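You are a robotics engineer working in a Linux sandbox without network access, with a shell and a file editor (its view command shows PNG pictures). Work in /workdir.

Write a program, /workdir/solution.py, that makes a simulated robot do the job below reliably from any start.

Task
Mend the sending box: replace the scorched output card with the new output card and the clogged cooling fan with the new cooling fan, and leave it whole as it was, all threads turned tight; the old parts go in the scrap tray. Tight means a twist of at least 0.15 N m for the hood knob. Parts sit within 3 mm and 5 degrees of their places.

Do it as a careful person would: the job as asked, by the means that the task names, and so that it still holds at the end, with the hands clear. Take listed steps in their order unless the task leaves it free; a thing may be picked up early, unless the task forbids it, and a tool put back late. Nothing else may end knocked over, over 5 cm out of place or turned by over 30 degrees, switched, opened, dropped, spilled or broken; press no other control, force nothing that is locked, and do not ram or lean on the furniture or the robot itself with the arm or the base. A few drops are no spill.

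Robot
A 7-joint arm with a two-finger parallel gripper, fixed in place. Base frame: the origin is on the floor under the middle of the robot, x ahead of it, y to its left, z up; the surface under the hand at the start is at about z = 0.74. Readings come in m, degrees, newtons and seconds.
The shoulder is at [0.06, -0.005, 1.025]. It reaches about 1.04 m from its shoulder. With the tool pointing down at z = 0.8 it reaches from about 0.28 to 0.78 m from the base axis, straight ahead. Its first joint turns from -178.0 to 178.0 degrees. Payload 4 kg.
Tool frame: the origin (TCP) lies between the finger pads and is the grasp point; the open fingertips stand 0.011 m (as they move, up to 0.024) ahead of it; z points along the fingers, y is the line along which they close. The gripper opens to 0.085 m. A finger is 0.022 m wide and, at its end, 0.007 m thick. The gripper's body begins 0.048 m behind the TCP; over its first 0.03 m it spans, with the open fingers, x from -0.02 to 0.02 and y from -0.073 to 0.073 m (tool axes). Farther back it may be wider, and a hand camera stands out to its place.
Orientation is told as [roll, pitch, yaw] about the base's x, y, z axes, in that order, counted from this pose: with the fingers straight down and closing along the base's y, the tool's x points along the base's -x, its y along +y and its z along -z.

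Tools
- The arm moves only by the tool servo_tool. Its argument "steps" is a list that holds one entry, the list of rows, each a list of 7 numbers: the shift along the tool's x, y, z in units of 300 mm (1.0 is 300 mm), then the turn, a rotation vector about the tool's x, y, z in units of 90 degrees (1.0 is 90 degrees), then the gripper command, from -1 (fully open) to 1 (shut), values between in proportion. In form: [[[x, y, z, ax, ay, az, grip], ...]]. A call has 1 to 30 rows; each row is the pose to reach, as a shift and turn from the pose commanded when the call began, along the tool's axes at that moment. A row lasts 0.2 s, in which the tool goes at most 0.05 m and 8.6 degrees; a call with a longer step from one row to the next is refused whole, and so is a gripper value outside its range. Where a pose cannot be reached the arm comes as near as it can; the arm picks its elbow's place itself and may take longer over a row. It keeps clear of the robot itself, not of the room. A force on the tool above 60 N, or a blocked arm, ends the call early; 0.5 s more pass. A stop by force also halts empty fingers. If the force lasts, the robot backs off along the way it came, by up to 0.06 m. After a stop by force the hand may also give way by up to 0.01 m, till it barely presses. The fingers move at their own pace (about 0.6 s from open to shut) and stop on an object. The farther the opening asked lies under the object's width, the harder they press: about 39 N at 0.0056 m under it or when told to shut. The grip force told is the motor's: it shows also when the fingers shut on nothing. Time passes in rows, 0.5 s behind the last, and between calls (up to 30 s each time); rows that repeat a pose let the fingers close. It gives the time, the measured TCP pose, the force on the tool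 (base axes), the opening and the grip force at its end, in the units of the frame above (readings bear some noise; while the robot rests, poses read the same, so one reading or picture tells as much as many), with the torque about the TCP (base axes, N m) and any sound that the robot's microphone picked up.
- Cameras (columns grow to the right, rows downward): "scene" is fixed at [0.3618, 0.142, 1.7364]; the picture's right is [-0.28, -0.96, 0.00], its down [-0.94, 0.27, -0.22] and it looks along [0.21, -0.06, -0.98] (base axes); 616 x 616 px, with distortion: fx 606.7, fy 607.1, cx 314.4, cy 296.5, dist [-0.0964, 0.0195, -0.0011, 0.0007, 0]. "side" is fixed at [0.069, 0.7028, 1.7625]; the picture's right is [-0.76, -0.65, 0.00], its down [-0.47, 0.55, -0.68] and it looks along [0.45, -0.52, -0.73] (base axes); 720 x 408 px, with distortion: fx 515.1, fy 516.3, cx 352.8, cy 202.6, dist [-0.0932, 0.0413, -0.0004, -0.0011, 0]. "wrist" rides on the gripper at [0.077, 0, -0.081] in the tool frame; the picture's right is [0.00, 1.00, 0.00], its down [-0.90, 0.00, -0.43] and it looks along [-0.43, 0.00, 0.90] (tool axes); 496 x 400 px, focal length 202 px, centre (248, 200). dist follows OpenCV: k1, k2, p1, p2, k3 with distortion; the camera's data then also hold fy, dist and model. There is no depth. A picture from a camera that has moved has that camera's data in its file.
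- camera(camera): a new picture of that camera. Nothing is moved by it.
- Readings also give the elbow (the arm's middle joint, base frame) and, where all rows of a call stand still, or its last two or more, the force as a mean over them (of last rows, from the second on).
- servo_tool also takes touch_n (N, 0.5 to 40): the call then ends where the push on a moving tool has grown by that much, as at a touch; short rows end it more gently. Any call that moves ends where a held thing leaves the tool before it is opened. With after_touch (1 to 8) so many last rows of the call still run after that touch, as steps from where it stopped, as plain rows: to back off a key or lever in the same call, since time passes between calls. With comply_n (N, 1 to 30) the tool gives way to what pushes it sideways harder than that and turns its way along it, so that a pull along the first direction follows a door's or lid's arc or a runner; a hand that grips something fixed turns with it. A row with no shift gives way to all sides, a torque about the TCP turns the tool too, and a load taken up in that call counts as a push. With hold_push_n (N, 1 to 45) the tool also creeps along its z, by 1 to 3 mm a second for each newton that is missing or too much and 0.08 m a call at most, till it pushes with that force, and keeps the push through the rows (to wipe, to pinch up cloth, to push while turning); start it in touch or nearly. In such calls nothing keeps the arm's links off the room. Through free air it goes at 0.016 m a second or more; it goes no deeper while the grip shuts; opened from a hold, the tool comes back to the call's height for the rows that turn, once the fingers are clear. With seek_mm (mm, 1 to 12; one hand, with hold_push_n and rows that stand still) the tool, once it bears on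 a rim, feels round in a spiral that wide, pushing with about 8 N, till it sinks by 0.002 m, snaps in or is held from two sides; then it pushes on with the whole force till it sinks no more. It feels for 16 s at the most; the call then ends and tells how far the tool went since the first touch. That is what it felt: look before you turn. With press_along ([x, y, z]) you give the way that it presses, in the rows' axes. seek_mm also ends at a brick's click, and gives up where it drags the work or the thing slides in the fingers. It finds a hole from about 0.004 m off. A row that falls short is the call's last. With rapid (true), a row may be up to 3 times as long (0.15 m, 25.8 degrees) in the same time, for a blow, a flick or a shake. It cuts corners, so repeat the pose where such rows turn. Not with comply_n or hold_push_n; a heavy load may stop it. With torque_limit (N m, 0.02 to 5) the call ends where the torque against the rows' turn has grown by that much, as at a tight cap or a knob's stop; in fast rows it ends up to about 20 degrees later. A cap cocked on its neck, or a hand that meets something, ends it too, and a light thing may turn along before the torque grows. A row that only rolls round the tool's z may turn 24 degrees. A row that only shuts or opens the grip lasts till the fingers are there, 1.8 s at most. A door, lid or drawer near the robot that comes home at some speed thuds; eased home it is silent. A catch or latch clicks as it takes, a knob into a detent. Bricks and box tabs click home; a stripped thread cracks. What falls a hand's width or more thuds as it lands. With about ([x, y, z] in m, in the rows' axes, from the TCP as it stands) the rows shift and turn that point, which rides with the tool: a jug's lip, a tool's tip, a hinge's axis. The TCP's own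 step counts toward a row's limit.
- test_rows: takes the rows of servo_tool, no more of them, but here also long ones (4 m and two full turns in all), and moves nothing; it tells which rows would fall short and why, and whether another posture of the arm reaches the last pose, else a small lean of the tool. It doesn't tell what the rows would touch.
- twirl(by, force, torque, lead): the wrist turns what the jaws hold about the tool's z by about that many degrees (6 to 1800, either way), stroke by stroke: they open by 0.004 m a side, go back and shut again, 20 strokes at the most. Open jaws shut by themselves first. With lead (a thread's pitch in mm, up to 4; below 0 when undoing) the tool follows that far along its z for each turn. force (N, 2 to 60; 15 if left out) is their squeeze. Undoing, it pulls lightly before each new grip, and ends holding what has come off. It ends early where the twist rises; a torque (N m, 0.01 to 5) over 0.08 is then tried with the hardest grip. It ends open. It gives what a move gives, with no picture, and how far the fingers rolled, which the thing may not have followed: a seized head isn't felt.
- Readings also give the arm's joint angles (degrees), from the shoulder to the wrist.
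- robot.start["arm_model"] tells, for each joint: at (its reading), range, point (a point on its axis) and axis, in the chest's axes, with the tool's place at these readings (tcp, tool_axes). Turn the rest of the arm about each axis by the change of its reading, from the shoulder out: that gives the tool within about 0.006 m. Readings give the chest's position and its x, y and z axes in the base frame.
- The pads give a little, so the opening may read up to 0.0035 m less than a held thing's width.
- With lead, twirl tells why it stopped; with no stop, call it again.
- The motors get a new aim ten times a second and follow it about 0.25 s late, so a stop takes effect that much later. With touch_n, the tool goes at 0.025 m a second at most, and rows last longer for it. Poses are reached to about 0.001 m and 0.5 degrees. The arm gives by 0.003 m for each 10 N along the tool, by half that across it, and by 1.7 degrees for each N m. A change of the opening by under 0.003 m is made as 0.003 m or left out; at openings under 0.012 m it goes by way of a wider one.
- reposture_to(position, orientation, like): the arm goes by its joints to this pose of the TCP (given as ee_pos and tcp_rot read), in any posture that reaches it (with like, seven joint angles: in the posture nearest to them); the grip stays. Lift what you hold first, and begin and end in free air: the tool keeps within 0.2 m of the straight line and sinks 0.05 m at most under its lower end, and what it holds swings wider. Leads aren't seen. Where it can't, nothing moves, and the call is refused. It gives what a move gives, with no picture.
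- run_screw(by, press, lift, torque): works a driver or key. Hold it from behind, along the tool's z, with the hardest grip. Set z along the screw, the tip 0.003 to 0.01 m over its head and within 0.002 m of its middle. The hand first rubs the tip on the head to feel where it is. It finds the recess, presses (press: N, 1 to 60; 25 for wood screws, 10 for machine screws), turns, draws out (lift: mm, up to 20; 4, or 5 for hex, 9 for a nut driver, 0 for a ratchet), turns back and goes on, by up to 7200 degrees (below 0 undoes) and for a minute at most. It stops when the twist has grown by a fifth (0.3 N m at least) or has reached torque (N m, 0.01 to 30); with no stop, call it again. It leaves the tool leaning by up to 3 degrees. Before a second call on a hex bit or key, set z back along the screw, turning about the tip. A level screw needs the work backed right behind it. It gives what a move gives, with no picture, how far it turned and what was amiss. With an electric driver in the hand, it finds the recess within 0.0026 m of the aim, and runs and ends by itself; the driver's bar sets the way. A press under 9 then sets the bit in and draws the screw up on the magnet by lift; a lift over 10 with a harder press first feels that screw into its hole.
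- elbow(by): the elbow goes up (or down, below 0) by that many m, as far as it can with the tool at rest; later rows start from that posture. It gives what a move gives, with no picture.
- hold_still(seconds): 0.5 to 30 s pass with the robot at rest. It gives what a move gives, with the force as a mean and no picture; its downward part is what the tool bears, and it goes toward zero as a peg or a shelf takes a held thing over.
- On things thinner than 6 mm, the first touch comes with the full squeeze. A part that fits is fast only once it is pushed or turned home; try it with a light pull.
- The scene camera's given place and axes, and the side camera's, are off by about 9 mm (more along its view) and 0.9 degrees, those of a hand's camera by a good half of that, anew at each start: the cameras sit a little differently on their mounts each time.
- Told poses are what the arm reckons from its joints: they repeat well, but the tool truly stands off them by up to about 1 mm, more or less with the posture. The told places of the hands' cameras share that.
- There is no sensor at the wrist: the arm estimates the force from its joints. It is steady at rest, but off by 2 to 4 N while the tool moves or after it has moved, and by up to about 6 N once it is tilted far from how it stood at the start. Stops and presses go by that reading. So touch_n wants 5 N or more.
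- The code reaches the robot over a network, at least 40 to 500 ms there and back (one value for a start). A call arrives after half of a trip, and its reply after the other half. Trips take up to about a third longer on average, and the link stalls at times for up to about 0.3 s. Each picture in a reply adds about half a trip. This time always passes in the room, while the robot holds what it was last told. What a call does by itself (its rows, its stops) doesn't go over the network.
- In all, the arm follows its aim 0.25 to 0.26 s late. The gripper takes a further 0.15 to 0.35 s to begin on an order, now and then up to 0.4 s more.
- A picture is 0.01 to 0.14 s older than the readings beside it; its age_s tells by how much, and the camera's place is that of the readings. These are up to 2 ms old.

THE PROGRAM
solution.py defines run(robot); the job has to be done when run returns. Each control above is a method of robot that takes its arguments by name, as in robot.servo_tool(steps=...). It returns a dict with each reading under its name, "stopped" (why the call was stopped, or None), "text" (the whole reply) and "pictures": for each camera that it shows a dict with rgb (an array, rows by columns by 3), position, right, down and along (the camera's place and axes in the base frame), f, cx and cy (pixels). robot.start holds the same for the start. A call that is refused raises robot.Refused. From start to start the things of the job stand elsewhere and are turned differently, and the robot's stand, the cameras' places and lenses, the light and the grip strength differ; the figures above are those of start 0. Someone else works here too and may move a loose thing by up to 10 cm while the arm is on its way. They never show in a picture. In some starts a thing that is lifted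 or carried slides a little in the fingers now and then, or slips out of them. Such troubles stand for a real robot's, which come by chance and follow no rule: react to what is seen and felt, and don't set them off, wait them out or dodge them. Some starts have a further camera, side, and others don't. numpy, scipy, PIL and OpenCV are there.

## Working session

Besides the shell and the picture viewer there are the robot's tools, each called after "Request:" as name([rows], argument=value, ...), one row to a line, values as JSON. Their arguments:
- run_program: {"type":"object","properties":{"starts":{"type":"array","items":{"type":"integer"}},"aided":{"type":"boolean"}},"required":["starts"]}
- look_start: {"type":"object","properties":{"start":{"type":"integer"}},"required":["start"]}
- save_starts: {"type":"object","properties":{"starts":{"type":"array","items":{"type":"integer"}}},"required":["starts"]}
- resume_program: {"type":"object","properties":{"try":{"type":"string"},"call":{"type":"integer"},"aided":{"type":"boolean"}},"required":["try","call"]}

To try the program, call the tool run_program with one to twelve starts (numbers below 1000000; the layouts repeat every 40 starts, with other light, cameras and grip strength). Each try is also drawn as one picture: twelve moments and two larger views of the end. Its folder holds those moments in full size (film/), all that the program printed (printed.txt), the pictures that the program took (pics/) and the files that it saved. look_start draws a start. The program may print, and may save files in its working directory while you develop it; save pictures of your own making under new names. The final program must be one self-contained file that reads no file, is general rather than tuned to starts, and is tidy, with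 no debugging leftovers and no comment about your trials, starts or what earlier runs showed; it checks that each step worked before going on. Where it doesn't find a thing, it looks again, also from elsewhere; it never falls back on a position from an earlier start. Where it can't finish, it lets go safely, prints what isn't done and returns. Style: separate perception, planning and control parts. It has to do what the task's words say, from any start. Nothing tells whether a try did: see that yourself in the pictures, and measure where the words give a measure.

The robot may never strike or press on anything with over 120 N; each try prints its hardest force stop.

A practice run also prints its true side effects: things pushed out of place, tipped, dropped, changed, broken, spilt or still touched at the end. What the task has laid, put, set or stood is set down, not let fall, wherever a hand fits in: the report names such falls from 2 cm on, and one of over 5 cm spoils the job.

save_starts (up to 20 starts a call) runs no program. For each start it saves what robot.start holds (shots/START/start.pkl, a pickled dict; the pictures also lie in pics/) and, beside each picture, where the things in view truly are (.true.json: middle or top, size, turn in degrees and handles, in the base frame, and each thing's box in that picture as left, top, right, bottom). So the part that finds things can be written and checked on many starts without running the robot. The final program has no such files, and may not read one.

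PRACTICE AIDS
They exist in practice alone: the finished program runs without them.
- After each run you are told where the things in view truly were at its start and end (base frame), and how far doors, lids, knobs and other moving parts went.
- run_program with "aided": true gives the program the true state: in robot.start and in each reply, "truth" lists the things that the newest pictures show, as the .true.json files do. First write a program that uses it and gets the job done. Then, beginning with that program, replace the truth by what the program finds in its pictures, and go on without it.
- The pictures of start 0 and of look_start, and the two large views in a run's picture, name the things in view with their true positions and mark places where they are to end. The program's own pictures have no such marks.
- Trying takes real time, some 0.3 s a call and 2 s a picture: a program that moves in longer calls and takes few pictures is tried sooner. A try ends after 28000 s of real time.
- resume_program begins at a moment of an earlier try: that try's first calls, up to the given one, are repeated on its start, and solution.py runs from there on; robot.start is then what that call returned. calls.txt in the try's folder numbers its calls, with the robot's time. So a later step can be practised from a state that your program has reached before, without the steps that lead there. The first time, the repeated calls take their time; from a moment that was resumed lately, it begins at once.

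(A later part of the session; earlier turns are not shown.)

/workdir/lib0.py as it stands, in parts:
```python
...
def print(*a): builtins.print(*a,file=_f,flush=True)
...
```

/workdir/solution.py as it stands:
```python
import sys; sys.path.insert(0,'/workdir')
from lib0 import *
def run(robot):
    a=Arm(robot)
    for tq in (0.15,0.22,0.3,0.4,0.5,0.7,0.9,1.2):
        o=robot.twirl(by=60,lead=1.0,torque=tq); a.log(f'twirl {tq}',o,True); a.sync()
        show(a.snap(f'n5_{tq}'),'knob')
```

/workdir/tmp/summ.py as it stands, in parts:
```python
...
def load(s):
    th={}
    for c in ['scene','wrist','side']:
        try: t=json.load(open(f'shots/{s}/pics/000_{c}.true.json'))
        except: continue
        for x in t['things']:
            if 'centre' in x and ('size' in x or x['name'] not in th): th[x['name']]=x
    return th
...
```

View /workdir/tmp/a.png

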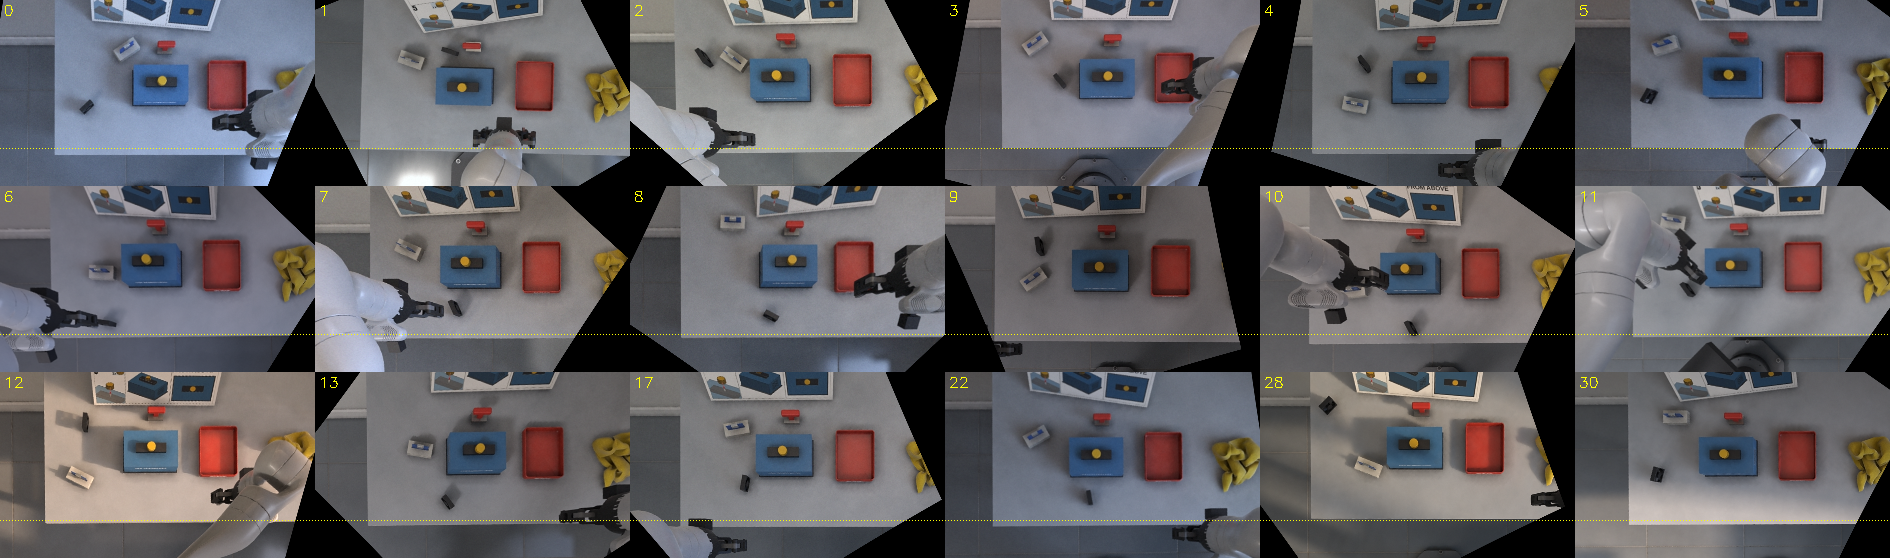

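```bash
cd /workdir
mkdir -p src; cat > src/10_geometry.py <<'E'
# ======================================================================
# Geometry
# ======================================================================

UP = np.array([0.0, 0.0, 1.0])
FINGERS_DOWN = np.diag([-1.0, 1.0, -1.0])


def vec(*values):
    return np.array(values, dtype=float)


def unit(v):
    return v / max(np.linalg.norm(v), 1e-12)


def wrap(angle, period=360.0):
    return (angle + period / 2) % period - period / 2


def turn(rotvec):
    """Rotation matrix of a rotation vector in degrees."""
    return Rotation.from_rotvec(rotvec, degrees=True).as_matrix()


def rotvec(matrix):
    return Rotation.from_matrix(matrix).as_rotvec(degrees=True)


def about_z(angle):
    return turn([0.0, 0.0, angle])


def heading(v):
    return float(np.degrees(np.arctan2(v[1], v[0])))


def angle_between(a, b):
    return float(np.degrees(np.arccos(np.clip(unit(a) @ unit(b), -1.0, 1.0))))


class Pose:
    """A rigid placement: origin p and axes R (as columns)."""

    def __init__(self, p=(0.0, 0.0, 0.0), R=None):
        self.p = np.array(p, dtype=float)
        self.R = np.eye(3) if R is None else np.array(R, dtype=float)

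    def __matmul__(self, other):
        return Pose(self.p + self.R @ other.p, self.R @ other.R)

    def inverse(self):
        return Pose(-self.R.T @ self.p, self.R.T)

    def to_world(self, points):
        return np.asarray(points, dtype=float) @ self.R.T + self.p

    def to_local(self, points):
        return (np.asarray(points, dtype=float) - self.p) @ self.R

    def shifted(self, by):
        return Pose(self.p + by, self.R)

    def raised(self, by):
        return self.shifted(UP * by)

    def at_height(self, z):
        return self.raised(z - self.p[2])

    def nudged(self, step):
        """The pose after a small step (x, y, z in mm, then turns in degrees) along its own axes."""
        return self @ Pose(np.asarray(step[:3]) / 1000, turn(step[3:]))

    def gap(self, other):
        """Distance (m) and angle (degrees) to another pose."""
        return (float(np.linalg.norm(other.p - self.p)),
                float(np.linalg.norm(rotvec(self.R.T @ other.R))))

    @property
    def yaw(self):
        return heading(self.R[:, 0])


def standing(p, yaw=0.0):
    return Pose(p, about_z(yaw))


def hand_pose(p, yaw, lean=(0.0, 0.0)):
    """Tool pose with the fingers down, turned by yaw and then tipped by a level rotation vector."""
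    return Pose(p, turn([lean[0], lean[1], 0.0]) @ about_z(yaw) @ FINGERS_DOWN)


def lean_toward(direction, angle):
    """Level rotation vector that swings the fingertips toward a compass direction (degrees)."""
    return angle * vec(np.sin(np.radians(direction)), -np.cos(np.radians(direction)))


def yaw_and_lean(pose):
    fingers = pose.R[:, 2]
    lean = lean_toward(heading(fingers), angle_between(fingers, -UP))
    upright = turn([-lean[0], -lean[1], 0.0]) @ pose.R @ FINGERS_DOWN
    return heading(upright[:, 0]), lean


E
cat > src/00_head.py <<'E'
"""Mend the sending box: swap the scorched output card and the clogged cooling fan.

The file has five parts: geometry, the shapes of the things, perception, planning and control.
The job itself, at the end, strings them together and checks each step.
"""
import itertools

import cv2
import numpy as np
from scipy import ndimage
from scipy.optimize import least_squares
from scipy.spatial.transform import Rotation


E
cat > tmp/gather.py <<'E'
import pickle, builtins
_f=open('log.txt','a')
def log(*a): builtins.print(*a,file=_f,flush=True)
SH=vec(0.06,-0.005,1.025)
def reach(P): return np.linalg.norm(P.p-0.3095*P.R[:,2]-SH)
def az(p): return heading(p-SH)
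class Arm:
    def __init__(s,robot):
        s.robot=robot; s.take(robot.start); s.aim=s.pose; s.opening=0.085; s.T={}; s.n=0; s.see(robot.start)
    def take(s,o):
        s.o=o; s.pose=Pose(o['ee_pos'],Rotation.from_euler('xyz',o['tcp_rot'],degrees=True).as_matrix()@FINGERS_DOWN)
    def note(s,tag):
        o=s.o
        extra=[l for l in o['text'].split('\n') if not l.startswith(('chest','elbow','joint','time_s','ee_pos','tcp_rot','ft_force','torque','width','grip_force','mean force'))]
        log(tag,o['time_s'],'p',o['ee_pos'],'r',o['tcp_rot'],'F',o['ft_force'],'w',o['width'],o['grip_force'],'q',o['joint angles'][2],o['joint angles'][6],' | '.join(extra)[:200])
    def see(s,o):
        for x in o.get('truth') or []:
            if 'centre' in x and 'yaw' in x:
                n=x['name']
                if n=='output card' and x['centre'][2]>0.775 and x['centre'][2]<0.782 and abs(x['yaw']-s.T['sending box hood']['yaw'])<2: n='installed'
                s.T[n]=x
    def follow(s,poses,**kw):
        i=0
        while i<len(poses):
            rows=[]; inv=s.aim.inverse()
            while i<len(poses) and len(rows)<30:
                d=inv@poses[i]; rv=rotvec(d.R)
                if rows and np.linalg.norm(rv)>165: break
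                rows.append([float(v) for v in (*(d.p/0.3),*(rv/90),np.clip(1-2*s.opening/0.085,-1,1))]); i+=1
            s.take(s.robot.servo_tool(steps=[rows],**kw)); s.aim=poses[i-1]
            if s.o['stopped']: s.aim=s.pose; break
        s.note('move')
        if abs(s.o['ft_force'][2])<5: s.aim=s.pose
    def move(s,G,step=0.04,hold=0,w=None,**kw):
        if w is not None: s.opening=w
        y0,l0=yaw_and_lean(s.aim); y1,l1=yaw_and_lean(G)
        q7=s.o['joint angles'][6]; m0=az(s.aim.p)+180+q7; y0=m0+wrap(y0-m0); m1=az(G.p)+180; y1=m1+wrap(y1-m1)
        if abs(wrap(y1-y0))<3: y1=y0+wrap(y1-y0)
        n=int(np.ceil(max(1,np.linalg.norm(G.p-s.aim.p)/step,(abs(y1-y0)+np.linalg.norm(l1-l0))/8)))
        P=[hand_pose(s.aim.p+(G.p-s.aim.p)*t,y0+(y1-y0)*t,l0+(l1-l0)*t) for t in np.arange(1,n+1)/n]
        s.follow(P+[P[-1]]*hold,**kw)
    def settle(s,G):
        for k in range(4):
            d,a=s.pose.gap(G); log('   settle',round(d*1000,2),round(a,2))
            if d<0.00025 and a<0.2: break
            s.move(G,hold=1)
    def grip(s,w): s.opening=w; s.follow([s.aim]*2)
    def snap(s,name,cam='wrist'):
        o=s.robot.camera(camera=cam); s.see(o); s.n+=1
        pickle.dump({'pic':o['pictures'][cam],'p':s.pose.p,'R':s.pose.R,'width':s.o['width'],'truth':o.get('truth')},open(f'{s.n:02d}_{name}.pkl','wb'))
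    def c(s,n): return vec(*s.T[n]['centre'])
    def fit(s,G):
        while reach(G)>0.727: G=G.shifted(-0.004*unit((G.p-SH)*[1,1,0]))
        return G
    def travel(s,G,z=0.89,**kw):
        if s.aim.p[2]<z-0.005: s.move(s.fit(s.aim.at_height(z)),step=0.025)
        s.move(s.fit(G.at_height(max(z,G.p[2]))),**kw)
        if G.p[2]<z: s.move(s.fit(G),step=0.025)
def pick_yaw(y,p): return y if abs(wrap(y-az(p)-180))<=90 else y+180
def run(robot):
    a=Arm(robot)
    k=a.c('hood knob'); yb=a.T['sending box hood']['yaw']+90; B=standing([k[0],k[1],0.74],yb); A=az(k)
    for i,(dy,z,ln) in enumerate([(60,0.93,0),(120,0.89,0),(180,0.89,0),(240,0.89,0),(300,0.89,0),(300,0.90,25),(270,0.90,-20)]):
        G=hand_pose([k[0],k[1],z],A+dy,lean_toward(A+dy,ln)); a.travel(G,z=0.92 if i==0 else 0.88); a.snap(f'cal')
    a.snap('scene','scene')
    for pt,dy in [((0.0,0.12),90),((-0.08,-0.12),270)]:
        p=B.to_world([*pt,0.26]); a.travel(hand_pose(p,yb+dy)); a.snap('survey')
    f=a.c('cooling fan'); fy=pick_yaw(a.T['cooling fan']['yaw'],f); a.travel(hand_pose(f+[0,0,0.10],fy)); a.snap('fan')
    a.move(a.fit(hand_pose(f+[0,0,0.065],fy))); a.snap('fan')
    c=a.c('output card'); cy=pick_yaw(a.T['output card']['yaw'],c); a.travel(hand_pose(c+[0,0,0.10],cy)); a.snap('card')
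    a.move(a.fit(hand_pose(c+[0,0,0.10],az(c)+45))); a.snap('card')
    Y=pick_yaw(yb+90,k)
    a.travel(hand_pose(k+[0,0,0.045],Y),w=0.0)
    a.move(hand_pose(k+[0,0,0.025],Y),step=0.002,touch_n=6); a.note('TOUCH')
    a.move(hand_pose(k+[0,0,0.045],Y)); a.grip(0.05)
    G=hand_pose([k[0],k[1],0.853],Y); a.move(G,step=0.01); a.settle(G); a.snap('knobpre')
    for i in range(5):
        a.take(robot.twirl(by=-1800,lead=-1.0)); a.aim=a.pose; a.note('twirl')
        if a.o['stopped']: break
    a.opening=0
    a.move(a.aim.raised(0.03),step=0.01); a.snap('knobheld')
    kp=B.to_world([-0.16,-0.07,0.0]); 
    a.travel(hand_pose(kp+[0,0,0.04],Y)); a.move(hand_pose(kp+[0,0,0.02],Y),step=0.002,touch_n=6); a.grip(0.055); a.snap('knobdown')
    a.travel(hand_pose([k[0],k[1],0.875],Y)); a.snap('hood')
    G=hand_pose([k[0],k[1],0.841],Y); a.move(G,step=0.01); a.settle(G); a.grip(0)
    a.move(G.raised(0.02),step=0.005); a.move(G.raised(0.10),step=0.015); a.snap('hoodheld')
    hp=B.to_world([-0.16,-0.235,0.0])
    a.travel(hand_pose(hp+[0,0,0.105],Y),z=0.94); a.move(hand_pose(hp+[0,0,0.085],Y),step=0.002,touch_n=6); a.grip(0.055); a.snap('hooddown')
    a.travel(hand_pose(B.to_world([0,0.0,0.15]),Y),w=0.085); a.snap('open')
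    a.travel(hand_pose(B.to_world([-0.02,0.046,0.15]),yb+(45 if wrap(Y-yb)>0 else -45))); a.snap('open')
    a.snap('scene','scene')
    o=a.c('scorched output card'); log('SCORCHED',B.to_local(o))
    a.travel(hand_pose(o+[0,0,0.07],Y),w=0.025); a.snap('oldcard')
    G=hand_pose(o+[0,0,0.032],Y); a.move(G,step=0.01); a.settle(G); a.grip(0)
    a.move(G.raised(0.03),step=0.002); a.snap('oldcardheld')
    tp=a.c('scrap tray'); t1=tp+B.R@[0.04,0,0]
    a.travel(hand_pose(t1+[0,0,0.06],Y)); a.move(hand_pose(t1+[0,0,0.03],Y),step=0.002,touch_n=6); a.grip(0.03); a.travel(hand_pose(tp+[0,0,0.13],Y),w=0.085); a.snap('tray')
    c=a.c('output card'); cy=pick_yaw(a.T['output card']['yaw'],c); G=hand_pose(c+[0,0,0.033],cy)
    if reach(G.raised(0.025))<0.73:
        a.travel(G.raised(0.04),w=0.025); a.snap('card')
        c=a.c('output card'); cy=pick_yaw(a.T['output card']['yaw'],c); G=hand_pose(c+[0,0,0.033],cy)
        a.move(G.raised(0.025)); a.move(G,step=0.01); a.settle(G); a.snap('cardpre'); a.grip(0); a.move(G.raised(0.025),step=0.005); a.snap('cardheld')
        G=hand_pose(o+[0,0,0.033],Y); a.travel(G.raised(0.05)); a.snap('cardheld'); a.move(G.raised(0.018),step=0.01); a.settle(G.raised(0.018)); a.snap('cardover')
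        a.move(G.raised(-0.002),step=0.001,touch_n=6); a.note('SLOT')
        for i in range(8):
            a.aim=a.aim if i else a.pose; P=a.aim.raised(-0.003); a.follow([P]*2); a.aim=P
            if 'snap' in a.o['text'] or a.o['ft_force'][2]>45: break
        a.grip(0.025); a.aim=a.pose; a.move(G.raised(0.04),step=0.01); a.snap('cardin')
    o=B.to_world([0,-0.062,0.04])
    a.travel(hand_pose(o+[0,0,0.07],Y),w=0.07); a.snap('oldfan')
    G=hand_pose(o+[0,0,0.029],Y); a.move(G,step=0.01); a.settle(G); a.grip(0)
    a.move(G.raised(0.03),step=0.004); a.snap('oldfanheld')
    t1=tp+B.R@[-0.04,0,0]
    a.travel(hand_pose(t1+[0,0,0.06],Y)); a.move(hand_pose(t1+[0,0,0.03],Y),step=0.002,touch_n=6); a.grip(0.07); a.travel(hand_pose(tp+[0,0,0.13],Y),w=0.085); a.snap('tray')
    f=a.c('cooling fan'); fy=pick_yaw(a.T['cooling fan']['yaw'],f); G=hand_pose(f+[0,0,0.029],fy)
    if reach(G.raised(0.025))<0.73:
        a.travel(G.raised(0.04),w=0.07); a.snap('fan')
        f=a.c('cooling fan'); fy=pick_yaw(a.T['cooling fan']['yaw'],f); G=hand_pose(f+[0,0,0.029],fy)
        a.move(G.raised(0.025)); a.move(G,step=0.01); a.snap('fanpre'); a.grip(0); a.move(G.raised(0.025),step=0.005); a.snap('fanheld')
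        G=hand_pose(o+[0,0,0.029],Y); a.travel(G.raised(0.05)); a.snap('fanheld'); a.move(G.raised(0.02),step=0.01); a.settle(G.raised(0.02)); a.snap('fanover')
        a.move(G.raised(-0.004),step=0.002,touch_n=6); a.note('SOCKET')
        a.grip(0.07); a.move(G.raised(0.05),step=0.01); a.snap('fanin')
    a.travel(hand_pose(hp+[0,0,0.14],Y),w=0.055); a.snap('hoodparked')
    a.travel(hand_pose(kp+[0,0,0.07],Y),w=0.055); a.snap('knobparked')
    a.snap('scene','scene')
E
cat src/00_head.py src/10_geometry.py tmp/gather.py > solution.py
```

```text
(no output)
```

Request:
run_program(starts=[1,9,11,12], aided=true)

```text
start 1: the program ran to its end; ended at 442 s after 180 calls; force stops 0; side effects: none; picture: runs/012_start1/film.png
truly, at the start (base frame, m): cooling fan middle [0.74, 0.087, 0.765], turned 163.0 degrees; sending box hood middle [0.625, 0.03, 0.787], turned -90.0 degrees; output card middle [0.708, 0.222, 0.766], turned -108.0 degrees; hood knob middle [0.625, 0.03, 0.835], turned -90.0 degrees; scrap tray top [0.63, -0.205, 0.744], turned -90.0 degrees; scrap tray middle [0.63, -0.205, 0.755], turned -90.0 degrees; sending box middle [0.625, 0.03, 0.788], turned -90.0 degrees; module puller middle [0.76, 0.01, 0.772], turned 180.0 degrees; cloth middle [0.612, -0.471, 0.762], its own corners [[0.505, -0.424, 0.745], [0.555, -0.495, 0.741], [0.656, -0.557, 0.741], [0.617, -0.411, 0.742]], 23% lying open
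truly, at the end (base frame, m): cooling fan middle [0.625, -0.032, 0.78], turned -90.0 degrees; sending box hood middle [0.465, -0.206, 0.78], turned -90.0 degrees; output card middle [0.651, 0.076, 0.779], turned -90.0 degrees; output card middle [0.599, 0.076, 0.78], turned -90.0 degrees; hood knob middle [0.466, -0.041, 0.748], turned -91.0 degrees; scorched output card middle [0.651, -0.207, 0.747], turned -91.0 degrees; clogged cooling fan middle [0.591, -0.205, 0.769], turned -90.0 degrees; scrap tray top [0.63, -0.205, 0.744], turned -90.0 degrees; sending box middle [0.625, 0.03, 0.788], turned -90.0 degrees; scrap tray middle [0.63, -0.205, 0.755], turned -90.0 degrees; module puller middle [0.76, 0.01, 0.772], turned 180.0 degrees; spares holder middle [0.708, 0.222, 0.751], turned -108.0 degrees

start 9: the program ran to its end; ended at 499 s after 189 calls; force stops 0; side effects: none; picture: runs/012_start9/film.png
truly, at the start (base frame, m): cooling fan middle [0.709, 0.238, 0.765], turned 99.0 degrees; sending box hood middle [0.625, 0.03, 0.787], turned -90.0 degrees; output card middle [0.6, 0.26, 0.766], turned -54.0 degrees; hood knob middle [0.625, 0.03, 0.835], turned -90.0 degrees; scrap tray top [0.63, -0.205, 0.744], turned -90.0 degrees; spares holder middle [0.6, 0.26, 0.751], turned -54.0 degrees; sending box middle [0.625, 0.03, 0.788], turned -90.0 degrees
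truly, at the end (base frame, m): cooling fan middle [0.625, -0.037, 0.789], turned 90.0 degrees; sending box hood middle [0.465, -0.205, 0.78], turned -90.0 degrees; output card middle [0.65, 0.076, 0.779], turned -90.0 degrees; output card middle [0.599, 0.074, 0.782], turned 90.0 degrees; hood knob middle [0.465, -0.04, 0.748], turned -92.0 degrees; scorched output card middle [0.661, -0.205, 0.747], turned -90.0 degrees; clogged cooling fan middle [0.59, -0.205, 0.769], turned -90.0 degrees; scrap tray top [0.63, -0.205, 0.744], turned -90.0 degrees; sending box middle [0.624, 0.03, 0.788], turned -90.0 degrees; scrap tray middle [0.63, -0.205, 0.755], turned -90.0 degrees; module puller middle [0.76, 0.01, 0.772], turned 180.0 degrees; spares holder middle [0.599, 0.259, 0.751], turned -54.0 degrees

start 11: the program ran to its end; ended at 472 s after 188 calls; force stops 0; side effects: none; picture: runs/012_start11/film.png
truly, at the start (base frame, m): cooling fan middle [0.255, 0.387, 0.765], turned -10.0 degrees; sending box hood middle [0.421, 0.322, 0.787], turned -45.0 degrees; output card middle [0.388, 0.592, 0.766], turned -55.0 degrees; hood knob middle [0.421, 0.322, 0.835], turned -45.0 degrees; scrap tray top [0.59, 0.159, 0.744], turned -45.0 degrees; sending box middle [0.421, 0.322, 0.788], turned -45.0 degrees; module puller middle [0.53, 0.403, 0.772], turned -135.0 degrees; spares holder middle [0.388, 0.592, 0.751], turned -55.0 degrees; sending box leaflet middle [0.689, 0.454, 0.873], turned -43.0 degrees; scrap tray middle [0.59, 0.159, 0.755], turned -45.0 degrees
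truly, at the end (base frame, m): cooling fan middle [0.509, 0.236, 0.751], turned 135.0 degrees; sending box hood middle [0.474, 0.043, 0.78], turned -45.0 degrees; output card middle [0.406, 0.372, 0.779], turned -45.0 degrees; output card middle [0.37, 0.336, 0.779], turned 135.0 degrees; hood knob middle [0.355, 0.168, 0.748], turned 133.0 degrees; scorched output card middle [0.611, 0.18, 0.747], turned -45.0 degrees; clogged cooling fan middle [0.563, 0.13, 0.769], turned -45.0 degrees; scrap tray top [0.59, 0.159, 0.744], turned -45.0 degrees; sending box middle [0.421, 0.321, 0.788], turned -45.0 degrees; scrap tray middle [0.59, 0.159, 0.755], turned -45.0 degrees; module puller middle [0.53, 0.403, 0.772], turned -135.0 degrees; sending box leaflet middle [0.689, 0.454, 0.873], turned -43.0 degrees; spares holder middle [0.388, 0.592, 0.751], turned -55.0 degrees

start 12: the program ran to its end; ended at 446 s after 182 calls; force stops 0; side effects: none; picture: runs/012_start12/film.png
truly, at the start (base frame, m): cooling fan middle [0.731, 0.202, 0.765], turned -95.0 degrees; sending box hood middle [0.625, -0.02, 0.787], turned -90.0 degrees; output card middle [0.545, 0.225, 0.766], turned -117.0 degrees; hood knob middle [0.625, -0.02, 0.835], turned -90.0 degrees; scrap tray top [0.63, -0.255, 0.744], turned -90.0 degrees; scrap tray middle [0.63, -0.255, 0.755], turned -90.0 degrees
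truly, at the end (base frame, m): cooling fan middle [0.559, -0.056, 0.762], turned 167.0 degrees; sending box hood middle [0.465, -0.256, 0.78], turned -90.0 degrees; output card middle [0.65, 0.026, 0.779], turned -90.0 degrees; output card middle [0.598, 0.026, 0.779], turned 90.0 degrees; hood knob middle [0.465, -0.09, 0.748], turned 89.0 degrees; scorched output card middle [0.68, -0.254, 0.747], turned -85.0 degrees; clogged cooling fan middle [0.59, -0.254, 0.769], turned -90.0 degrees; scrap tray top [0.63, -0.255, 0.744], turned -90.0 degrees; sending box middle [0.624, -0.02, 0.788], turned -90.0 degrees; scrap tray middle [0.63, -0.255, 0.755], turned -90.0 degrees; module puller middle [0.76, -0.04, 0.772], turned 180.0 degrees; spares holder middle [0.544, 0.225, 0.751], turned -117.0 degrees; sending box leaflet middle [0.894, -0.037, 0.873], turned -91.0 degrees
```

```bash
cd /workdir; ls runs; grep -h -E 'SCORCHED|TOUCH|SLOT|SOCKET|snap|left|slip|twirl' runs/01[2-5]*/log.txt | cut -c1-220
```

```text
003_start0
004_start0
005_start0
006_start0
007_start0
008_start0
009_start0
010_start0
011_start0
012_start1
012_start11
012_start12
012_start9
TOUCH 55.5 p [0.6251, 0.03, 0.8682] r [0.0, 0.0, -89.8] F [0.6, -0.9, 3.1] w 0.0 26.7 q -27.8 71.6 stopped in row 10: the force on the tool changed by as much as was asked; the commanded pose now lies on the row's line, 
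twirl 129.5 p [0.6248, 0.0306, 0.8565] r [0.9, -0.4, 10.4] F [-0.4, -0.1, 0.0] w 0.0422 0.0 q -47.0 161.3 fingers rolled: -641.0 | strokes: 6
twirl 198.2 p [0.6244, 0.0311, 0.8606] r [-0.2, -0.2, 10.6] F [-0.3, -1.5, -0.1] w 0.0422 0.1 q -45.0 161.8 fingers rolled: -720.0 | strokes: 5
twirl 267.4 p [0.6249, 0.0305, 0.8656] r [1.1, -0.6, 10.4] F [-0.3, -0.9, 0.4] w 0.0422 0.0 q -45.3 162.9 fingers rolled: -720.0 | strokes: 5
twirl 286.1 p [0.6252, 0.0306, 0.8712] r [1.0, -0.5, 10.2] F [0.2, -0.7, -0.1] w 0.0281 37.0 q -45.3 162.9 fingers rolled: -180.0 | strokes: 2 | stopped: it has come off its thread and is still held
SCORCHED [-0.026  0.046  0.039]
SLOT 373.7 p [0.5986, 0.0763, 0.8161] r [-0.1, 0.1, -90.0] F [-0.2, -1.7, 0.9] w 0.008 36.9 q -18.3 69.6 stopped in row 18: the force on the tool changed by as much as was asked; the commanded pose now lies on the row's 
move 376.6 p [0.5987, 0.0766, 0.8119] r [-0.1, 0.1, -89.9] F [-3.1, -1.9, 8.8] w 0.008 37.0 q -18.2 69.5 heard: snap
SOCKET 429.8 p [0.6248, -0.031, 0.8089] r [0.4, 0.1, -89.8] F [-0.4, -1.1, 1.6] w 0.0502 36.8 q -18.4 81.2 stopped in row 12: the force on the tool changed by as much as was asked; the commanded pose now lies on the row'
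TOUCH 67.6 p [0.4213, 0.3217, 0.8678] r [-0.2, 0.1, 135.0] F [-1.2, -0.2, 1.3] w 0.0 20.7 q 26.7 -70.1 stopped in row 10: the force on the tool changed by as much as was asked; the commanded pose now lies on the row's li
twirl 154.3 p [0.4203, 0.3216, 0.8574] r [-0.8, 0.0, 64.7] F [-2.4, 0.5, 0.3] w 0.042 0.1 q -57.6 164.3 fingers rolled: -1010.0 | strokes: 6
twirl 223.8 p [0.4206, 0.3215, 0.8592] r [0.0, -0.6, 65.1] F [0.5, -0.6, 1.1] w 0.042 0.0 q -59.8 164.5 fingers rolled: -720.0 | strokes: 5
twirl 274.3 p [0.4204, 0.3205, 0.8657] r [0.6, -0.8, 65.4] F [0.2, -0.5, 0.3] w 0.0281 29.7 q -61.2 165.2 fingers rolled: -540.0 | strokes: 4 | stopped: it has come off its thread and is still held
move 284.9 p [0.3599, 0.1653, 0.8898] r [0.0, -0.2, 145.0] F [0.0, 1.6, 0.4] w 0.0 23.8 q 5.0 -61.0 heard: thud | stopped in row 15: the held thing left the tool; the commanded pose is now the measured one
SCORCHED [-0.02616295  0.04596194  0.039     ]
SLOT 394.5 p [0.3695, 0.3361, 0.8166] r [0.0, 0.0, 135.0] F [-0.2, 1.8, 0.7] w 0.0079 29.5 q 9.6 -84.6 stopped in row 18: the force on the tool changed by as much as was asked; the commanded pose now lies on the row's li
move 398.1 p [0.3695, 0.3359, 0.8117] r [0.1, 0.0, 135.0] F [-2.0, -2.0, 9.3] w 0.0079 29.7 q 9.5 -84.4 heard: snap
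SOCKET 459.0 p [0.4647, 0.2782, 0.8224] r [0.2, 0.2, 134.8] F [0.6, 1.1, 1.9] w 0.0499 29.8 q 10.5 -72.1 stopped in row 6: the force on the tool changed by as much as was asked; the commanded pose now lies on the row's l
TOUCH 54.2 p [0.6259, -0.0202, 0.8689] r [0.1, -0.1, 90.0] F [0.4, -0.8, 1.6] w 0.0 15.5 q 11.2 -81.4 stopped in row 9: the force on the tool changed by as much as was asked; the commanded pose now lies on the row's line
twirl 125.2 p [0.625, -0.0196, 0.8565] r [0.0, -0.7, 9.9] F [-1.5, -1.0, 0.5] w 0.042 0.0 q -48.2 164.3 fingers rolled: -820.0 | strokes: 5
twirl 193.9 p [0.6255, -0.0199, 0.8596] r [0.9, -0.4, 9.7] F [0.2, 0.0, 1.0] w 0.042 0.1 q -46.3 166.3 fingers rolled: -720.0 | strokes: 5
twirl 261.1 p [0.6254, -0.02, 0.8674] r [0.2, -0.1, 9.4] F [-0.6, -0.2, -2.4] w 0.028 24.8 q -45.1 166.6 fingers rolled: -720.0 | strokes: 5 | stopped: it has come off its thread and is still held
SCORCHED [-0.026  0.046  0.039]
SLOT 369.1 p [0.5984, 0.0259, 0.8161] r [0.1, 0.3, 90.1] F [-0.3, 1.1, 1.4] w 0.008 25.0 q 21.4 -78.1 stopped in row 19: the force on the tool changed by as much as was asked; the commanded pose now lies on the row's lin
move 372.2 p [0.5987, 0.0262, 0.811] r [0.4, 0.3, 90.2] F [-4.0, -0.1, 8.2] w 0.008 25.1 q 21.2 -78.0 heard: snap
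move 424.7 p [0.6347, -0.0568, 0.8897] r [-0.5, -0.1, 105.6] F [0.7, 0.1, -1.8] w 0.0388 0.1 q 18.9 -58.5 stopped in row 20: the held thing left the tool; the commanded pose is now the measured one
SOCKET 432.3 p [0.625, -0.0823, 0.8055] r [-0.1, -0.1, 89.9] F [-0.7, -2.0, 2.1] w 0.0 20.3 q 21.0 -67.6 
TOUCH 70.5 p [0.6247, 0.0302, 0.8682] r [0.0, 0.0, -90.1] F [1.0, -0.1, -0.7] w 0.0 25.9 q -6.1 83.4 stopped in row 9: the force on the tool changed by as much as was asked; the commanded pose now lies on the row's line,
twirl 152.4 p [0.6255, 0.0302, 0.8545] r [-0.5, 0.2, 9.8] F [1.8, 0.8, -1.9] w 0.0419 0.0 q -40.5 163.0 fingers rolled: -820.0 | strokes: 6
twirl 222.2 p [0.6262, 0.0301, 0.8571] r [0.4, -0.5, 10.1] F [1.6, 0.3, -0.9] w 0.0419 0.1 q -43.5 162.5 fingers rolled: -720.0 | strokes: 5
twirl 289.6 p [0.6259, 0.03, 0.8644] r [-0.1, 0.0, 10.1] F [0.5, -0.7, 0.2] w 0.0281 35.8 q -44.2 162.2 fingers rolled: -720.0 | strokes: 5 | stopped: it has come off its thread and is still held
SCORCHED [-0.026  0.046  0.039]
SLOT 407.6 p [0.5989, 0.0757, 0.8169] r [0.0, 0.1, -89.7] F [1.3, 0.1, -1.6] w 0.0079 35.7 q -19.8 68.8 stopped in row 19: the force on the tool changed by as much as was asked; the commanded pose now lies on the row's l
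SOCKET 483.7 p [0.6253, -0.0323, 0.8226] r [0.0, 0.0, -90.1] F [1.4, 0.7, -1.5] w 0.05 35.7 q -18.6 81.4 stopped in row 7: the force on the tool changed by as much as was asked; the commanded pose now lies on the row's l
```

```bash
cd /workdir
cat > tmp/held.py <<'E'
import pickle,glob,sys,numpy as np
for d in sys.argv[1:]:
    print(d)
    for f in sorted(glob.glob(d+'/[0-9]*.pkl')):
        n=f.split('/')[-1][:-4]
        key={'knob':'hood knob','hood':'sending box hood','oldcard':'scorched output card','card':'output card','oldfan':'clogged cooling fan','fan':'cooling fan'}
        k=[v for kk,v in key.items() if n[3:].startswith(kk)]
        if not k or not any(x in n for x in ('held','over','pre','in','down')): continue
        s=pickle.load(open(f,'rb'))
        c=[x for x in s['truth'] if x['name']==k[0]]
        if not c: print('  ',n,'-'); continue
        x=min(c,key=lambda x:np.linalg.norm(x['centre']-s['p']))
        yaw=np.degrees(np.arctan2(-s['R'][1,0],-s['R'][0,0]))
        print('  ',n,(((x['centre']-s['p'])@s['R'])*1000).round(1),'dyaw',round((x['yaw']-yaw+90)%180-90),'tilt',x['tilt'],'w',s['width'])
E
python3 tmp/held.py runs/012_*
```

```text
runs/012_start1
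   15_knobpre [-0.2 -0.1 17.7] dyaw 0 tilt 0 w 0.0498
   16_knobheld [ 0.2 -1.1 24.6] dyaw -1 tilt 1 w 0.0281
   17_knobdown [-0.3  0.2 24.8] dyaw -1 tilt 0 w 0.0547
   19_hoodheld [ 0.2 -0.1 54.4] dyaw 0 tilt 0 w 0.03
   20_hooddown [-0.5  0.2 53.9] dyaw 0 tilt 0 w 0.0555
   25_oldcardheld [-0.7  0.4 31.9] dyaw 0 tilt 0 w 0.008
   28_cardpre [-0.   0.5 32.9] dyaw 0 tilt 1 w 0.0251
   29_cardheld [-0.5  0.4 32.7] dyaw 0 tilt 1 w 0.008
   30_cardheld [-0.6 -0.1 32.7] dyaw 0 tilt 0 w 0.008
   31_cardover [-0.1  0.1 32.8] dyaw 0 tilt 0 w 0.008
   32_cardin [ 1.  -0.4 67.6] dyaw 0 tilt 1 w 0.0247
   34_oldfanheld [-0.1 -0.2 28.8] dyaw 0 tilt 1 w 0.0502
   37_fanpre [-0.5 -0.8 28.8] dyaw 0 tilt 0 w 0.0703
   38_fanheld [ 0.4  0.7 28.6] dyaw 0 tilt 0 w 0.0502
   39_fanheld [-1.6  0.1 28.6] dyaw 0 tilt 1 w 0.0502
   40_fanover [-1.2 -0.  28.9] dyaw 0 tilt 0 w 0.0502
   41_fanin [ 0.1 -0.2 79. ] dyaw 0 tilt 0 w 0.0695
runs/012_start11
   15_knobpre [-0.6 -0.1 17.7] dyaw 0 tilt 0 w 0.0504
   16_knobheld [-0.6 -0.6 19.4] dyaw -2 tilt 1 w 0.0281
   17_knobdown [-8.  -4.6 32.6] dyaw -2 tilt 0 w 0.0552
   19_hoodheld [-0.4  0.2 54.7] dyaw 0 tilt 0 w 0.03
   20_hooddown [-0.5 -0.  54.6] dyaw 0 tilt 0 w 0.0556
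   25_oldcardheld [ 0.3  0.1 33. ] dyaw 0 tilt 0 w 0.0079
   28_cardpre [ 0.1  0.2 33.6] dyaw 0 tilt 1 w 0.0248
   29_cardheld [ 0.1 -0.4 32.6] dyaw 0 tilt 0 w 0.0079
   30_cardheld [-0.3  0.4 32.7] dyaw 0 tilt 0 w 0.0079
   31_cardover [-0.2  0.1 32.3] dyaw 0 tilt 0 w 0.0079
   32_cardin [-0.   0.4 69.3] dyaw 0 tilt 0 w 0.0248
   34_oldfanheld [ 1.4  0.3 29.6] dyaw 0 tilt 1 w 0.0499
   37_fanpre [-0.1  1.  29.1] dyaw 0 tilt 0 w 0.0701
   38_fanheld [-0.3 -0.2 29.2] dyaw 0 tilt 0 w 0.0499
   39_fanheld [-1.8  0.5 28.5] dyaw 0 tilt 7 w 0.0499
   40_fanover [-1.7 -0.7 28.3] dyaw 0 tilt 7 w 0.0499
   41_fanin [ 61.4  -1.3 108. ] dyaw 0 tilt 97 w 0.0701
runs/012_start12
   15_knobpre [ 0.1  0.1 18.2] dyaw 0 tilt 0 w 0.0508
   16_knobheld [-0.3 -0.3 20.9] dyaw 0 tilt 1 w 0.028
   17_knobdown [ 0.2 -0.2 20.7] dyaw -1 tilt 0 w 0.0552
   19_hoodheld [ 0.1  0.  54.7] dyaw 0 tilt 0 w 0.03
   20_hooddown [ 0.7 -0.2 53.9] dyaw 0 tilt 0 w 0.0556
   25_oldcardheld [ 0.1  0.2 32.4] dyaw 0 tilt 1 w 0.008
   28_cardpre [-0.2  0.  32.8] dyaw 0 tilt 1 w 0.0248
   29_cardheld [ 0.1  0.  32.9] dyaw 0 tilt 1 w 0.008
   30_cardheld [ 0.8  0.5 32.4] dyaw 0 tilt 1 w 0.008
   31_cardover [-0.2  0.3 32. ] dyaw 0 tilt 0 w 0.008
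   32_cardin [-0.5  1.3 69.2] dyaw 0 tilt 1 w 0.0252
   34_oldfanheld [-0.6  0.2 28.8] dyaw 0 tilt 1 w 0.05
   37_fanpre [-0.1  0.7 29.7] dyaw 0 tilt 0 w 0.07
   38_fanheld [ 0.1 -0.3 29.8] dyaw -1 tilt 0 w 0.05
   39_fanheld [-25.7  66.2  96.9] dyaw 77 tilt 129 w 0.0
   40_fanover [-25.6  66.3  67. ] dyaw 77 tilt 129 w 0.0
   41_fanin [-25.5  66.3  97.3] dyaw 77 tilt 129 w 0.0708
runs/012_start9
   15_knobpre [ 0.5  0.1 17.9] dyaw 0 tilt 0 w 0.0504
   16_knobheld [ 2.1  0.1 18.2] dyaw -2 tilt 1 w 0.0281
   17_knobdown [ 0.2 -0.5 18.3] dyaw -2 tilt 0 w 0.0547
   19_hoodheld [-0.1 -0.  54. ] dyaw 0 tilt 0 w 0.0301
   20_hooddown [-0.  -0.1 54.2] dyaw 0 tilt 0 w 0.0556
   25_oldcardheld [ 0.6 -0.8 32.2] dyaw 0 tilt 0 w 0.0079
   28_cardpre [ 0.7  0.  32. ] dyaw 0 tilt 1 w 0.0248
   29_cardheld [ 0.7  0.1 31.8] dyaw 0 tilt 1 w 0.0079
   30_cardheld [ 0.6 -0.4 31.8] dyaw 0 tilt 0 w 0.0079
   31_cardover [ 0.6 -0.5 31.7] dyaw 0 tilt 0 w 0.0079
   32_cardin [-6.9  1.  50.9] dyaw 0 tilt 7 w 0.0248
   34_oldfanheld [ 0.3 -0.5 28.7] dyaw 0 tilt 0 w 0.05
   37_fanpre [ 0.8  0.9 28.4] dyaw 0 tilt 0 w 0.0704
   38_fanheld [ 0.8 -0.9 29.4] dyaw 0 tilt 1 w 0.05
   39_fanheld [ 1.  -0.5 29.1] dyaw 0 tilt 2 w 0.05
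   40_fanover [ 0.9 -0.5 28.8] dyaw 0 tilt 2 w 0.05
   41_fanin [-5.3  0.3 70. ] dyaw 0 tilt 14 w 0.07
```

```bash
cd /workdir; grep -n -A12 SLOT runs/012_start9/log.txt | cut -c1-150; echo; grep settle runs/012_start9/log.txt | awk '{printf "%s/%s ", $2,$3}'; echo;  grep settle runs/012_start12/log.txt | awk '{printf "%s/%s ", $2,$3}'; echo; grep -B3 -A3 'left the tool' runs/012_start1[12]/log.txt | cut -c18-150; cat > tmp/pk.py <<'E'
import sys,cv2,numpy as np,pickle
out=sys.argv[1]; sc=float(sys.argv[2]); cols=int(sys.argv[3]); x0,y0,x1,y1=map(int,sys.argv[4].split(','))
ims=[]
for f in sys.argv[5:]:
    im=np.ascontiguousarray(pickle.load(open(f,'rb'))['pic']['rgb'][y0:y1,x0:x1,::-1]); im=cv2.resize(im,None,fx=sc,fy=sc,interpolation=cv2.INTER_CUBIC if sc>1 else cv2.INTER_AREA)
    cv2.putText(im,'/'.join(f.split('/')[-2:])[:-4],(5,16),0,0.5,(0,255,255),1); ims.append(im)
while len(ims)%cols: ims.append(np.zeros_like(ims[0]))
cv2.imwrite(out,np.vstack([np.hstack(ims[i:i+cols]) for i in range(0,len(ims),cols)]))
E
python3 tmp/pk.py tmp/a.png 2 4 148,110,358,310 runs/012_start9/{31,32,40,41}*.pkl runs/012_start11/{40,41}*.pkl runs/012_start12/{38,40}*.pkl
```

```text
112:SLOT 407.6 p [0.5989, 0.0757, 0.8169] r [0.0, 0.1, -89.7] F [1.3, 0.1, -1.6] w 0.0079 35.7 q -19.8 68.8 stopped in row 19: the force on the tool c
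113-move 408.9 p [0.5988, 0.0757, 0.8169] r [0.0, 0.1, -90.2] F [-0.5, -2.3, 3.2] w 0.0079 35.8 q -19.7 68.4 
114-move 410.1 p [0.5989, 0.0756, 0.8168] r [0.0, 0.2, -90.1] F [-1.8, -2.7, 7.9] w 0.0079 35.9 q -19.7 68.5 
115-move 411.2 p [0.599, 0.0754, 0.8167] r [0.0, 0.3, -90.1] F [-3.4, -3.1, 13.0] w 0.0079 35.5 q -19.8 68.7 
116-move 412.4 p [0.5993, 0.0752, 0.8165] r [0.1, 0.4, -90.1] F [-5.1, -3.6, 18.2] w 0.0079 35.8 q -19.9 68.8 
117-move 413.6 p [0.5994, 0.075, 0.8162] r [0.1, 0.4, -90.1] F [-6.4, -4.1, 22.6] w 0.0079 35.8 q -19.9 68.8 
118-move 414.9 p [0.5997, 0.0746, 0.8154] r [0.1, 0.3, -90.1] F [-7.3, -5.2, 25.5] w 0.0079 35.2 q -19.8 68.7 
119-move 416.2 p [0.6, 0.0725, 0.813] r [0.1, 0.2, -90.2] F [-6.2, -7.3, 27.8] w 0.0085 35.8 q -19.7 68.7 
120-move 417.4 p [0.5998, 0.0718, 0.812] r [0.2, 0.1, -90.0] F [-6.4, -8.4, 31.2] w 0.0085 35.7 q -19.6 68.8 
121-move 419.9 p [0.5995, 0.072, 0.8121] r [-0.1, -0.1, -90.1] F [1.8, 0.3, -0.8] w 0.0248 0.0 q -19.5 68.7 
122-move 421.6 p [0.5977, 0.0808, 0.8329] r [0.3, 0.1, -90.1] F [2.8, 0.8, -1.3] w 0.0248 0.0 q -20.2 68.2 
123-move 423.6 p [0.5979, 0.0803, 0.8899] r [0.3, 0.1, -90.1] F [1.1, -0.9, -3.0] w 0.0248 0.0 q -21.5 69.6 
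124-move 425.5 p [0.625, -0.0319, 0.8895] r [-0.2, -0.2, -89.9] F [3.7, -0.5, -1.2] w 0.0704 0.1 q -21.3 82.0 

0.79/0.2 0.83/0.2 1.03/0.2 0.51/0.2 0.91/0.24 0.77/0.24 0.66/0.33 0.63/0.57 0.14/0.32 0.22/0.28 0.33/0.32 0.92/0.25 0.81/0.32 0.37/0.32 0.37/0.25 0.3/0.25 0.75/0.22 0.89/0.32 0.59/0.46 0.71/0.22 0.0/0.52 0.57/0.14 0.57/0.14 0.51/0.41 0.59/0.1 0.66/0.1 0.37/0.1 0.41/0.4 
0.75/0.14 1.17/0.3 0.62/0.3 0.24/0.37 1.0/0.2 0.95/0.5 0.6/0.22 0.67/0.3 0.37/0.33 0.36/0.22 0.73/0.24 0.52/0.51 1.22/0.2 0.86/0.36 0.42/0.5 0.81/0.36 0.59/0.33 0.81/0.36 1.02/0.24 0.36/0.36 1.12/0.14 0.99/0.14 1.24/0.41 0.51/0.14 0.57/0.57 0.24/0.17 
log.txt-twirl 223.8 p [0.4206, 0.3215, 0.8592] r [0.0, -0.6, 65.1] F [0.5, -0.6, 1.1] w 0.042 0.0 q -59.8 164.5 fingers rolled: -720.
log.txt-twirl 274.3 p [0.4204, 0.3205, 0.8657] r [0.6, -0.8, 65.4] F [0.2, -0.5, 0.3] w 0.0281 29.7 q -61.2 165.2 fingers rolled: -54
log.txt-move 275.9 p [0.4203, 0.3204, 0.8964] r [0.5, -0.8, 65.4] F [0.9, -0.2, -1.3] w 0.0281 29.3 q -63.2 167.1 
log.txt:move 284.9 p [0.3599, 0.1653, 0.8898] r [0.0, -0.2, 145.0] F [0.0, 1.6, 0.4] w 0.0 23.8 q 5.0 -61.0 heard: thud | stopped in 
log.txt-move 286.6 p [0.3578, 0.1593, 0.7808] r [-0.2, 0.2, 135.2] F [1.2, 1.6, 3.4] w 0.0 19.9 q 5.3 -65.4 
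log.txt-move 288.0 p [0.3576, 0.1591, 0.7808] r [-0.1, 0.1, 135.1] F [0.5, 0.3, 2.0] w 0.0 19.9 q 5.4 -65.4 stopped in row 3: the for
log.txt-move 289.8 p [0.3574, 0.1591, 0.7806] r [-0.1, 0.1, 135.2] F [-0.6, 0.5, 1.4] w 0.0552 0.1 q 5.4 -65.4 

log.txt-move 416.7 p [0.7306, 0.2021, 0.7947] r [-0.3, 0.0, -94.7] F [0.3, -0.2, 0.6] w 0.05 24.9 q -12.5 65.0 
log.txt-move 418.4 p [0.7314, 0.2018, 0.8188] r [-0.3, 0.1, -95.2] F [0.6, -0.5, -0.9] w 0.05 25.0 q -12.5 64.8 
log.txt-move 420.0 p [0.7307, 0.202, 0.8897] r [-0.3, 0.0, -95.2] F [-0.5, -1.5, -0.6] w 0.05 24.7 q -12.3 65.8 
log.txt:move 424.7 p [0.6347, -0.0568, 0.8897] r [-0.5, -0.1, 105.6] F [0.7, 0.1, -1.8] w 0.0388 0.1 q 18.9 -58.5 stopped in row 20: 
log.txt-move 426.1 p [0.6248, -0.0823, 0.859] r [-0.2, -0.2, 89.8] F [1.0, -0.6, -0.2] w 0.0 20.1 q 22.2 -68.9 
log.txt-move 427.8 p [0.6251, -0.0816, 0.8286] r [0.1, 0.4, 90.4] F [-0.6, 0.5, 0.8] w 0.0 20.3 q 21.7 -68.1 
log.txt-   settle 0.57 0.57
```

View /workdir/tmp/a.png

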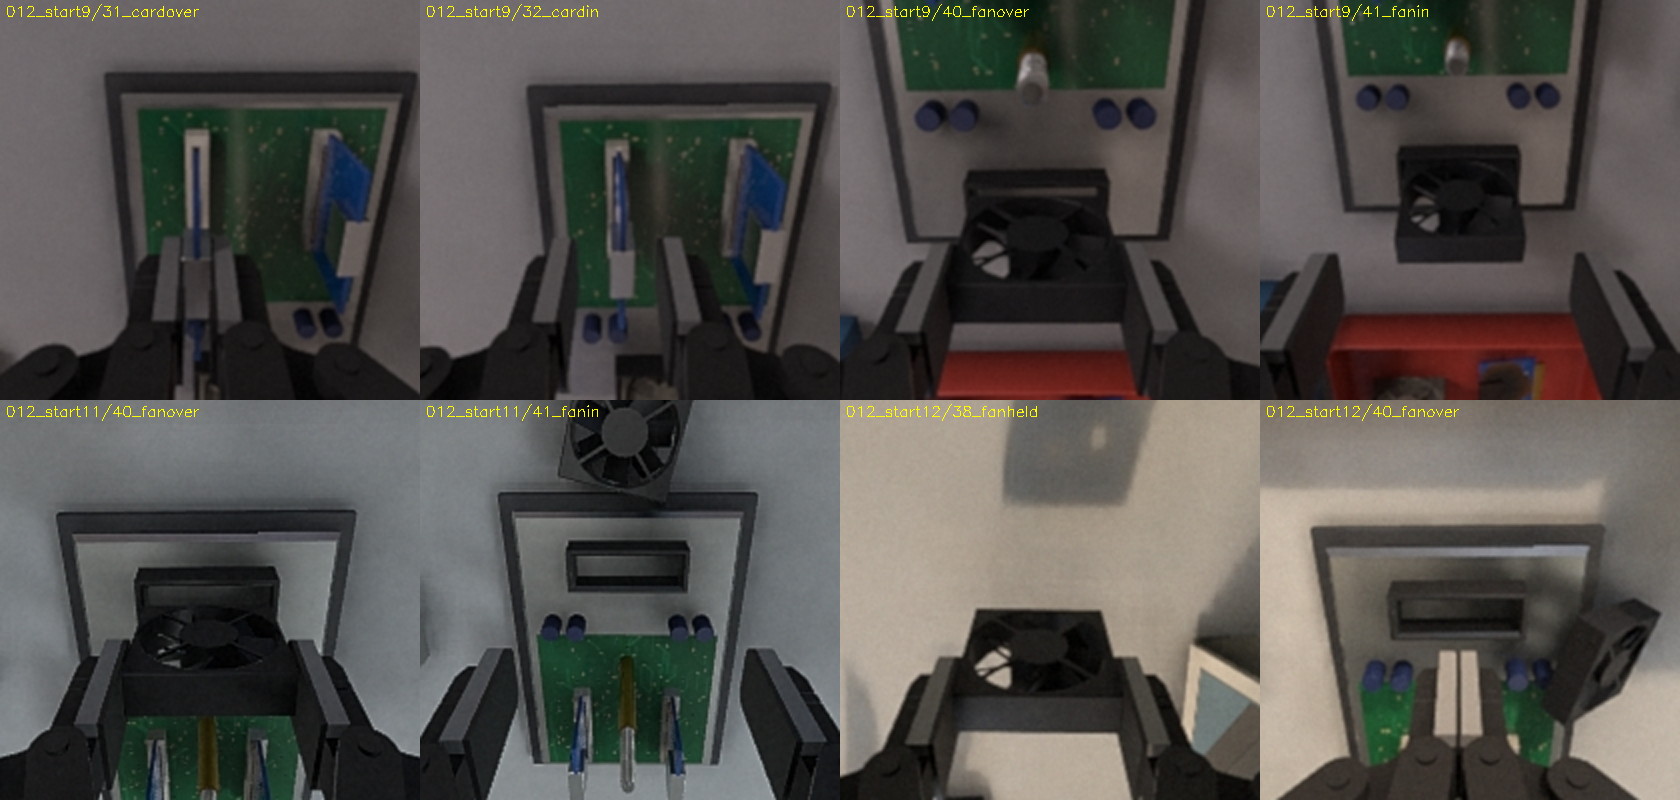

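```bash
cd /workdir
python3 - <<'E'
s=open('tmp/gather.py').read()
s=s[:s.index('def run(robot)')]
open('tmp/garm.py','w').write(s)
E
cat > tmp/exp.py <<'E'
def run(robot):
    a=Arm(robot)
    G=hand_pose([0.6,0.076,0.89],90)
    a.move(G.raised(0.05)); 
    q=a.o['joint angles']
    def rel(d,n=1,hold=0,tag='',**kw):
        rows=[[*(float(x)/300*k/n for x in d),0,0,0,-1] for k in range(1,n+1)]; rows+=[rows[-1]]*hold
        a.take(robot.servo_tool(steps=[rows],**kw)); cmd[:]+=d
        e=G0.to_local(a.pose.p)*1000-cmd
        log(tag,d,a.o['time_s'],'err',e.round(2),a.o['tcp_rot'],a.o['ft_force'])
    G0=a.pose; cmd=np.zeros(3)
    rel([0,0,50],2)
    for i in range(3): rel([0,0,0])
    rel([0,0,0],10)
    for i in range(6): rel([0.3,0,0])
    for i in range(6): rel([-0.3,0,0])
    for i in range(6): rel([0,0.3,0])
    for i in range(6): rel([0,-0.3,0])
    for i in range(8): rel([0,0,1],1)
    for i in range(3): rel([0,0,-8],4); rel([0,0,8],8)
    for i in range(3): rel([0,0,-8],4,5); rel([0,0,8],8,5)
E
cat src/00_head.py src/10_geometry.py tmp/garm.py tmp/exp.py > solution.py
```

```text
(no output)
```

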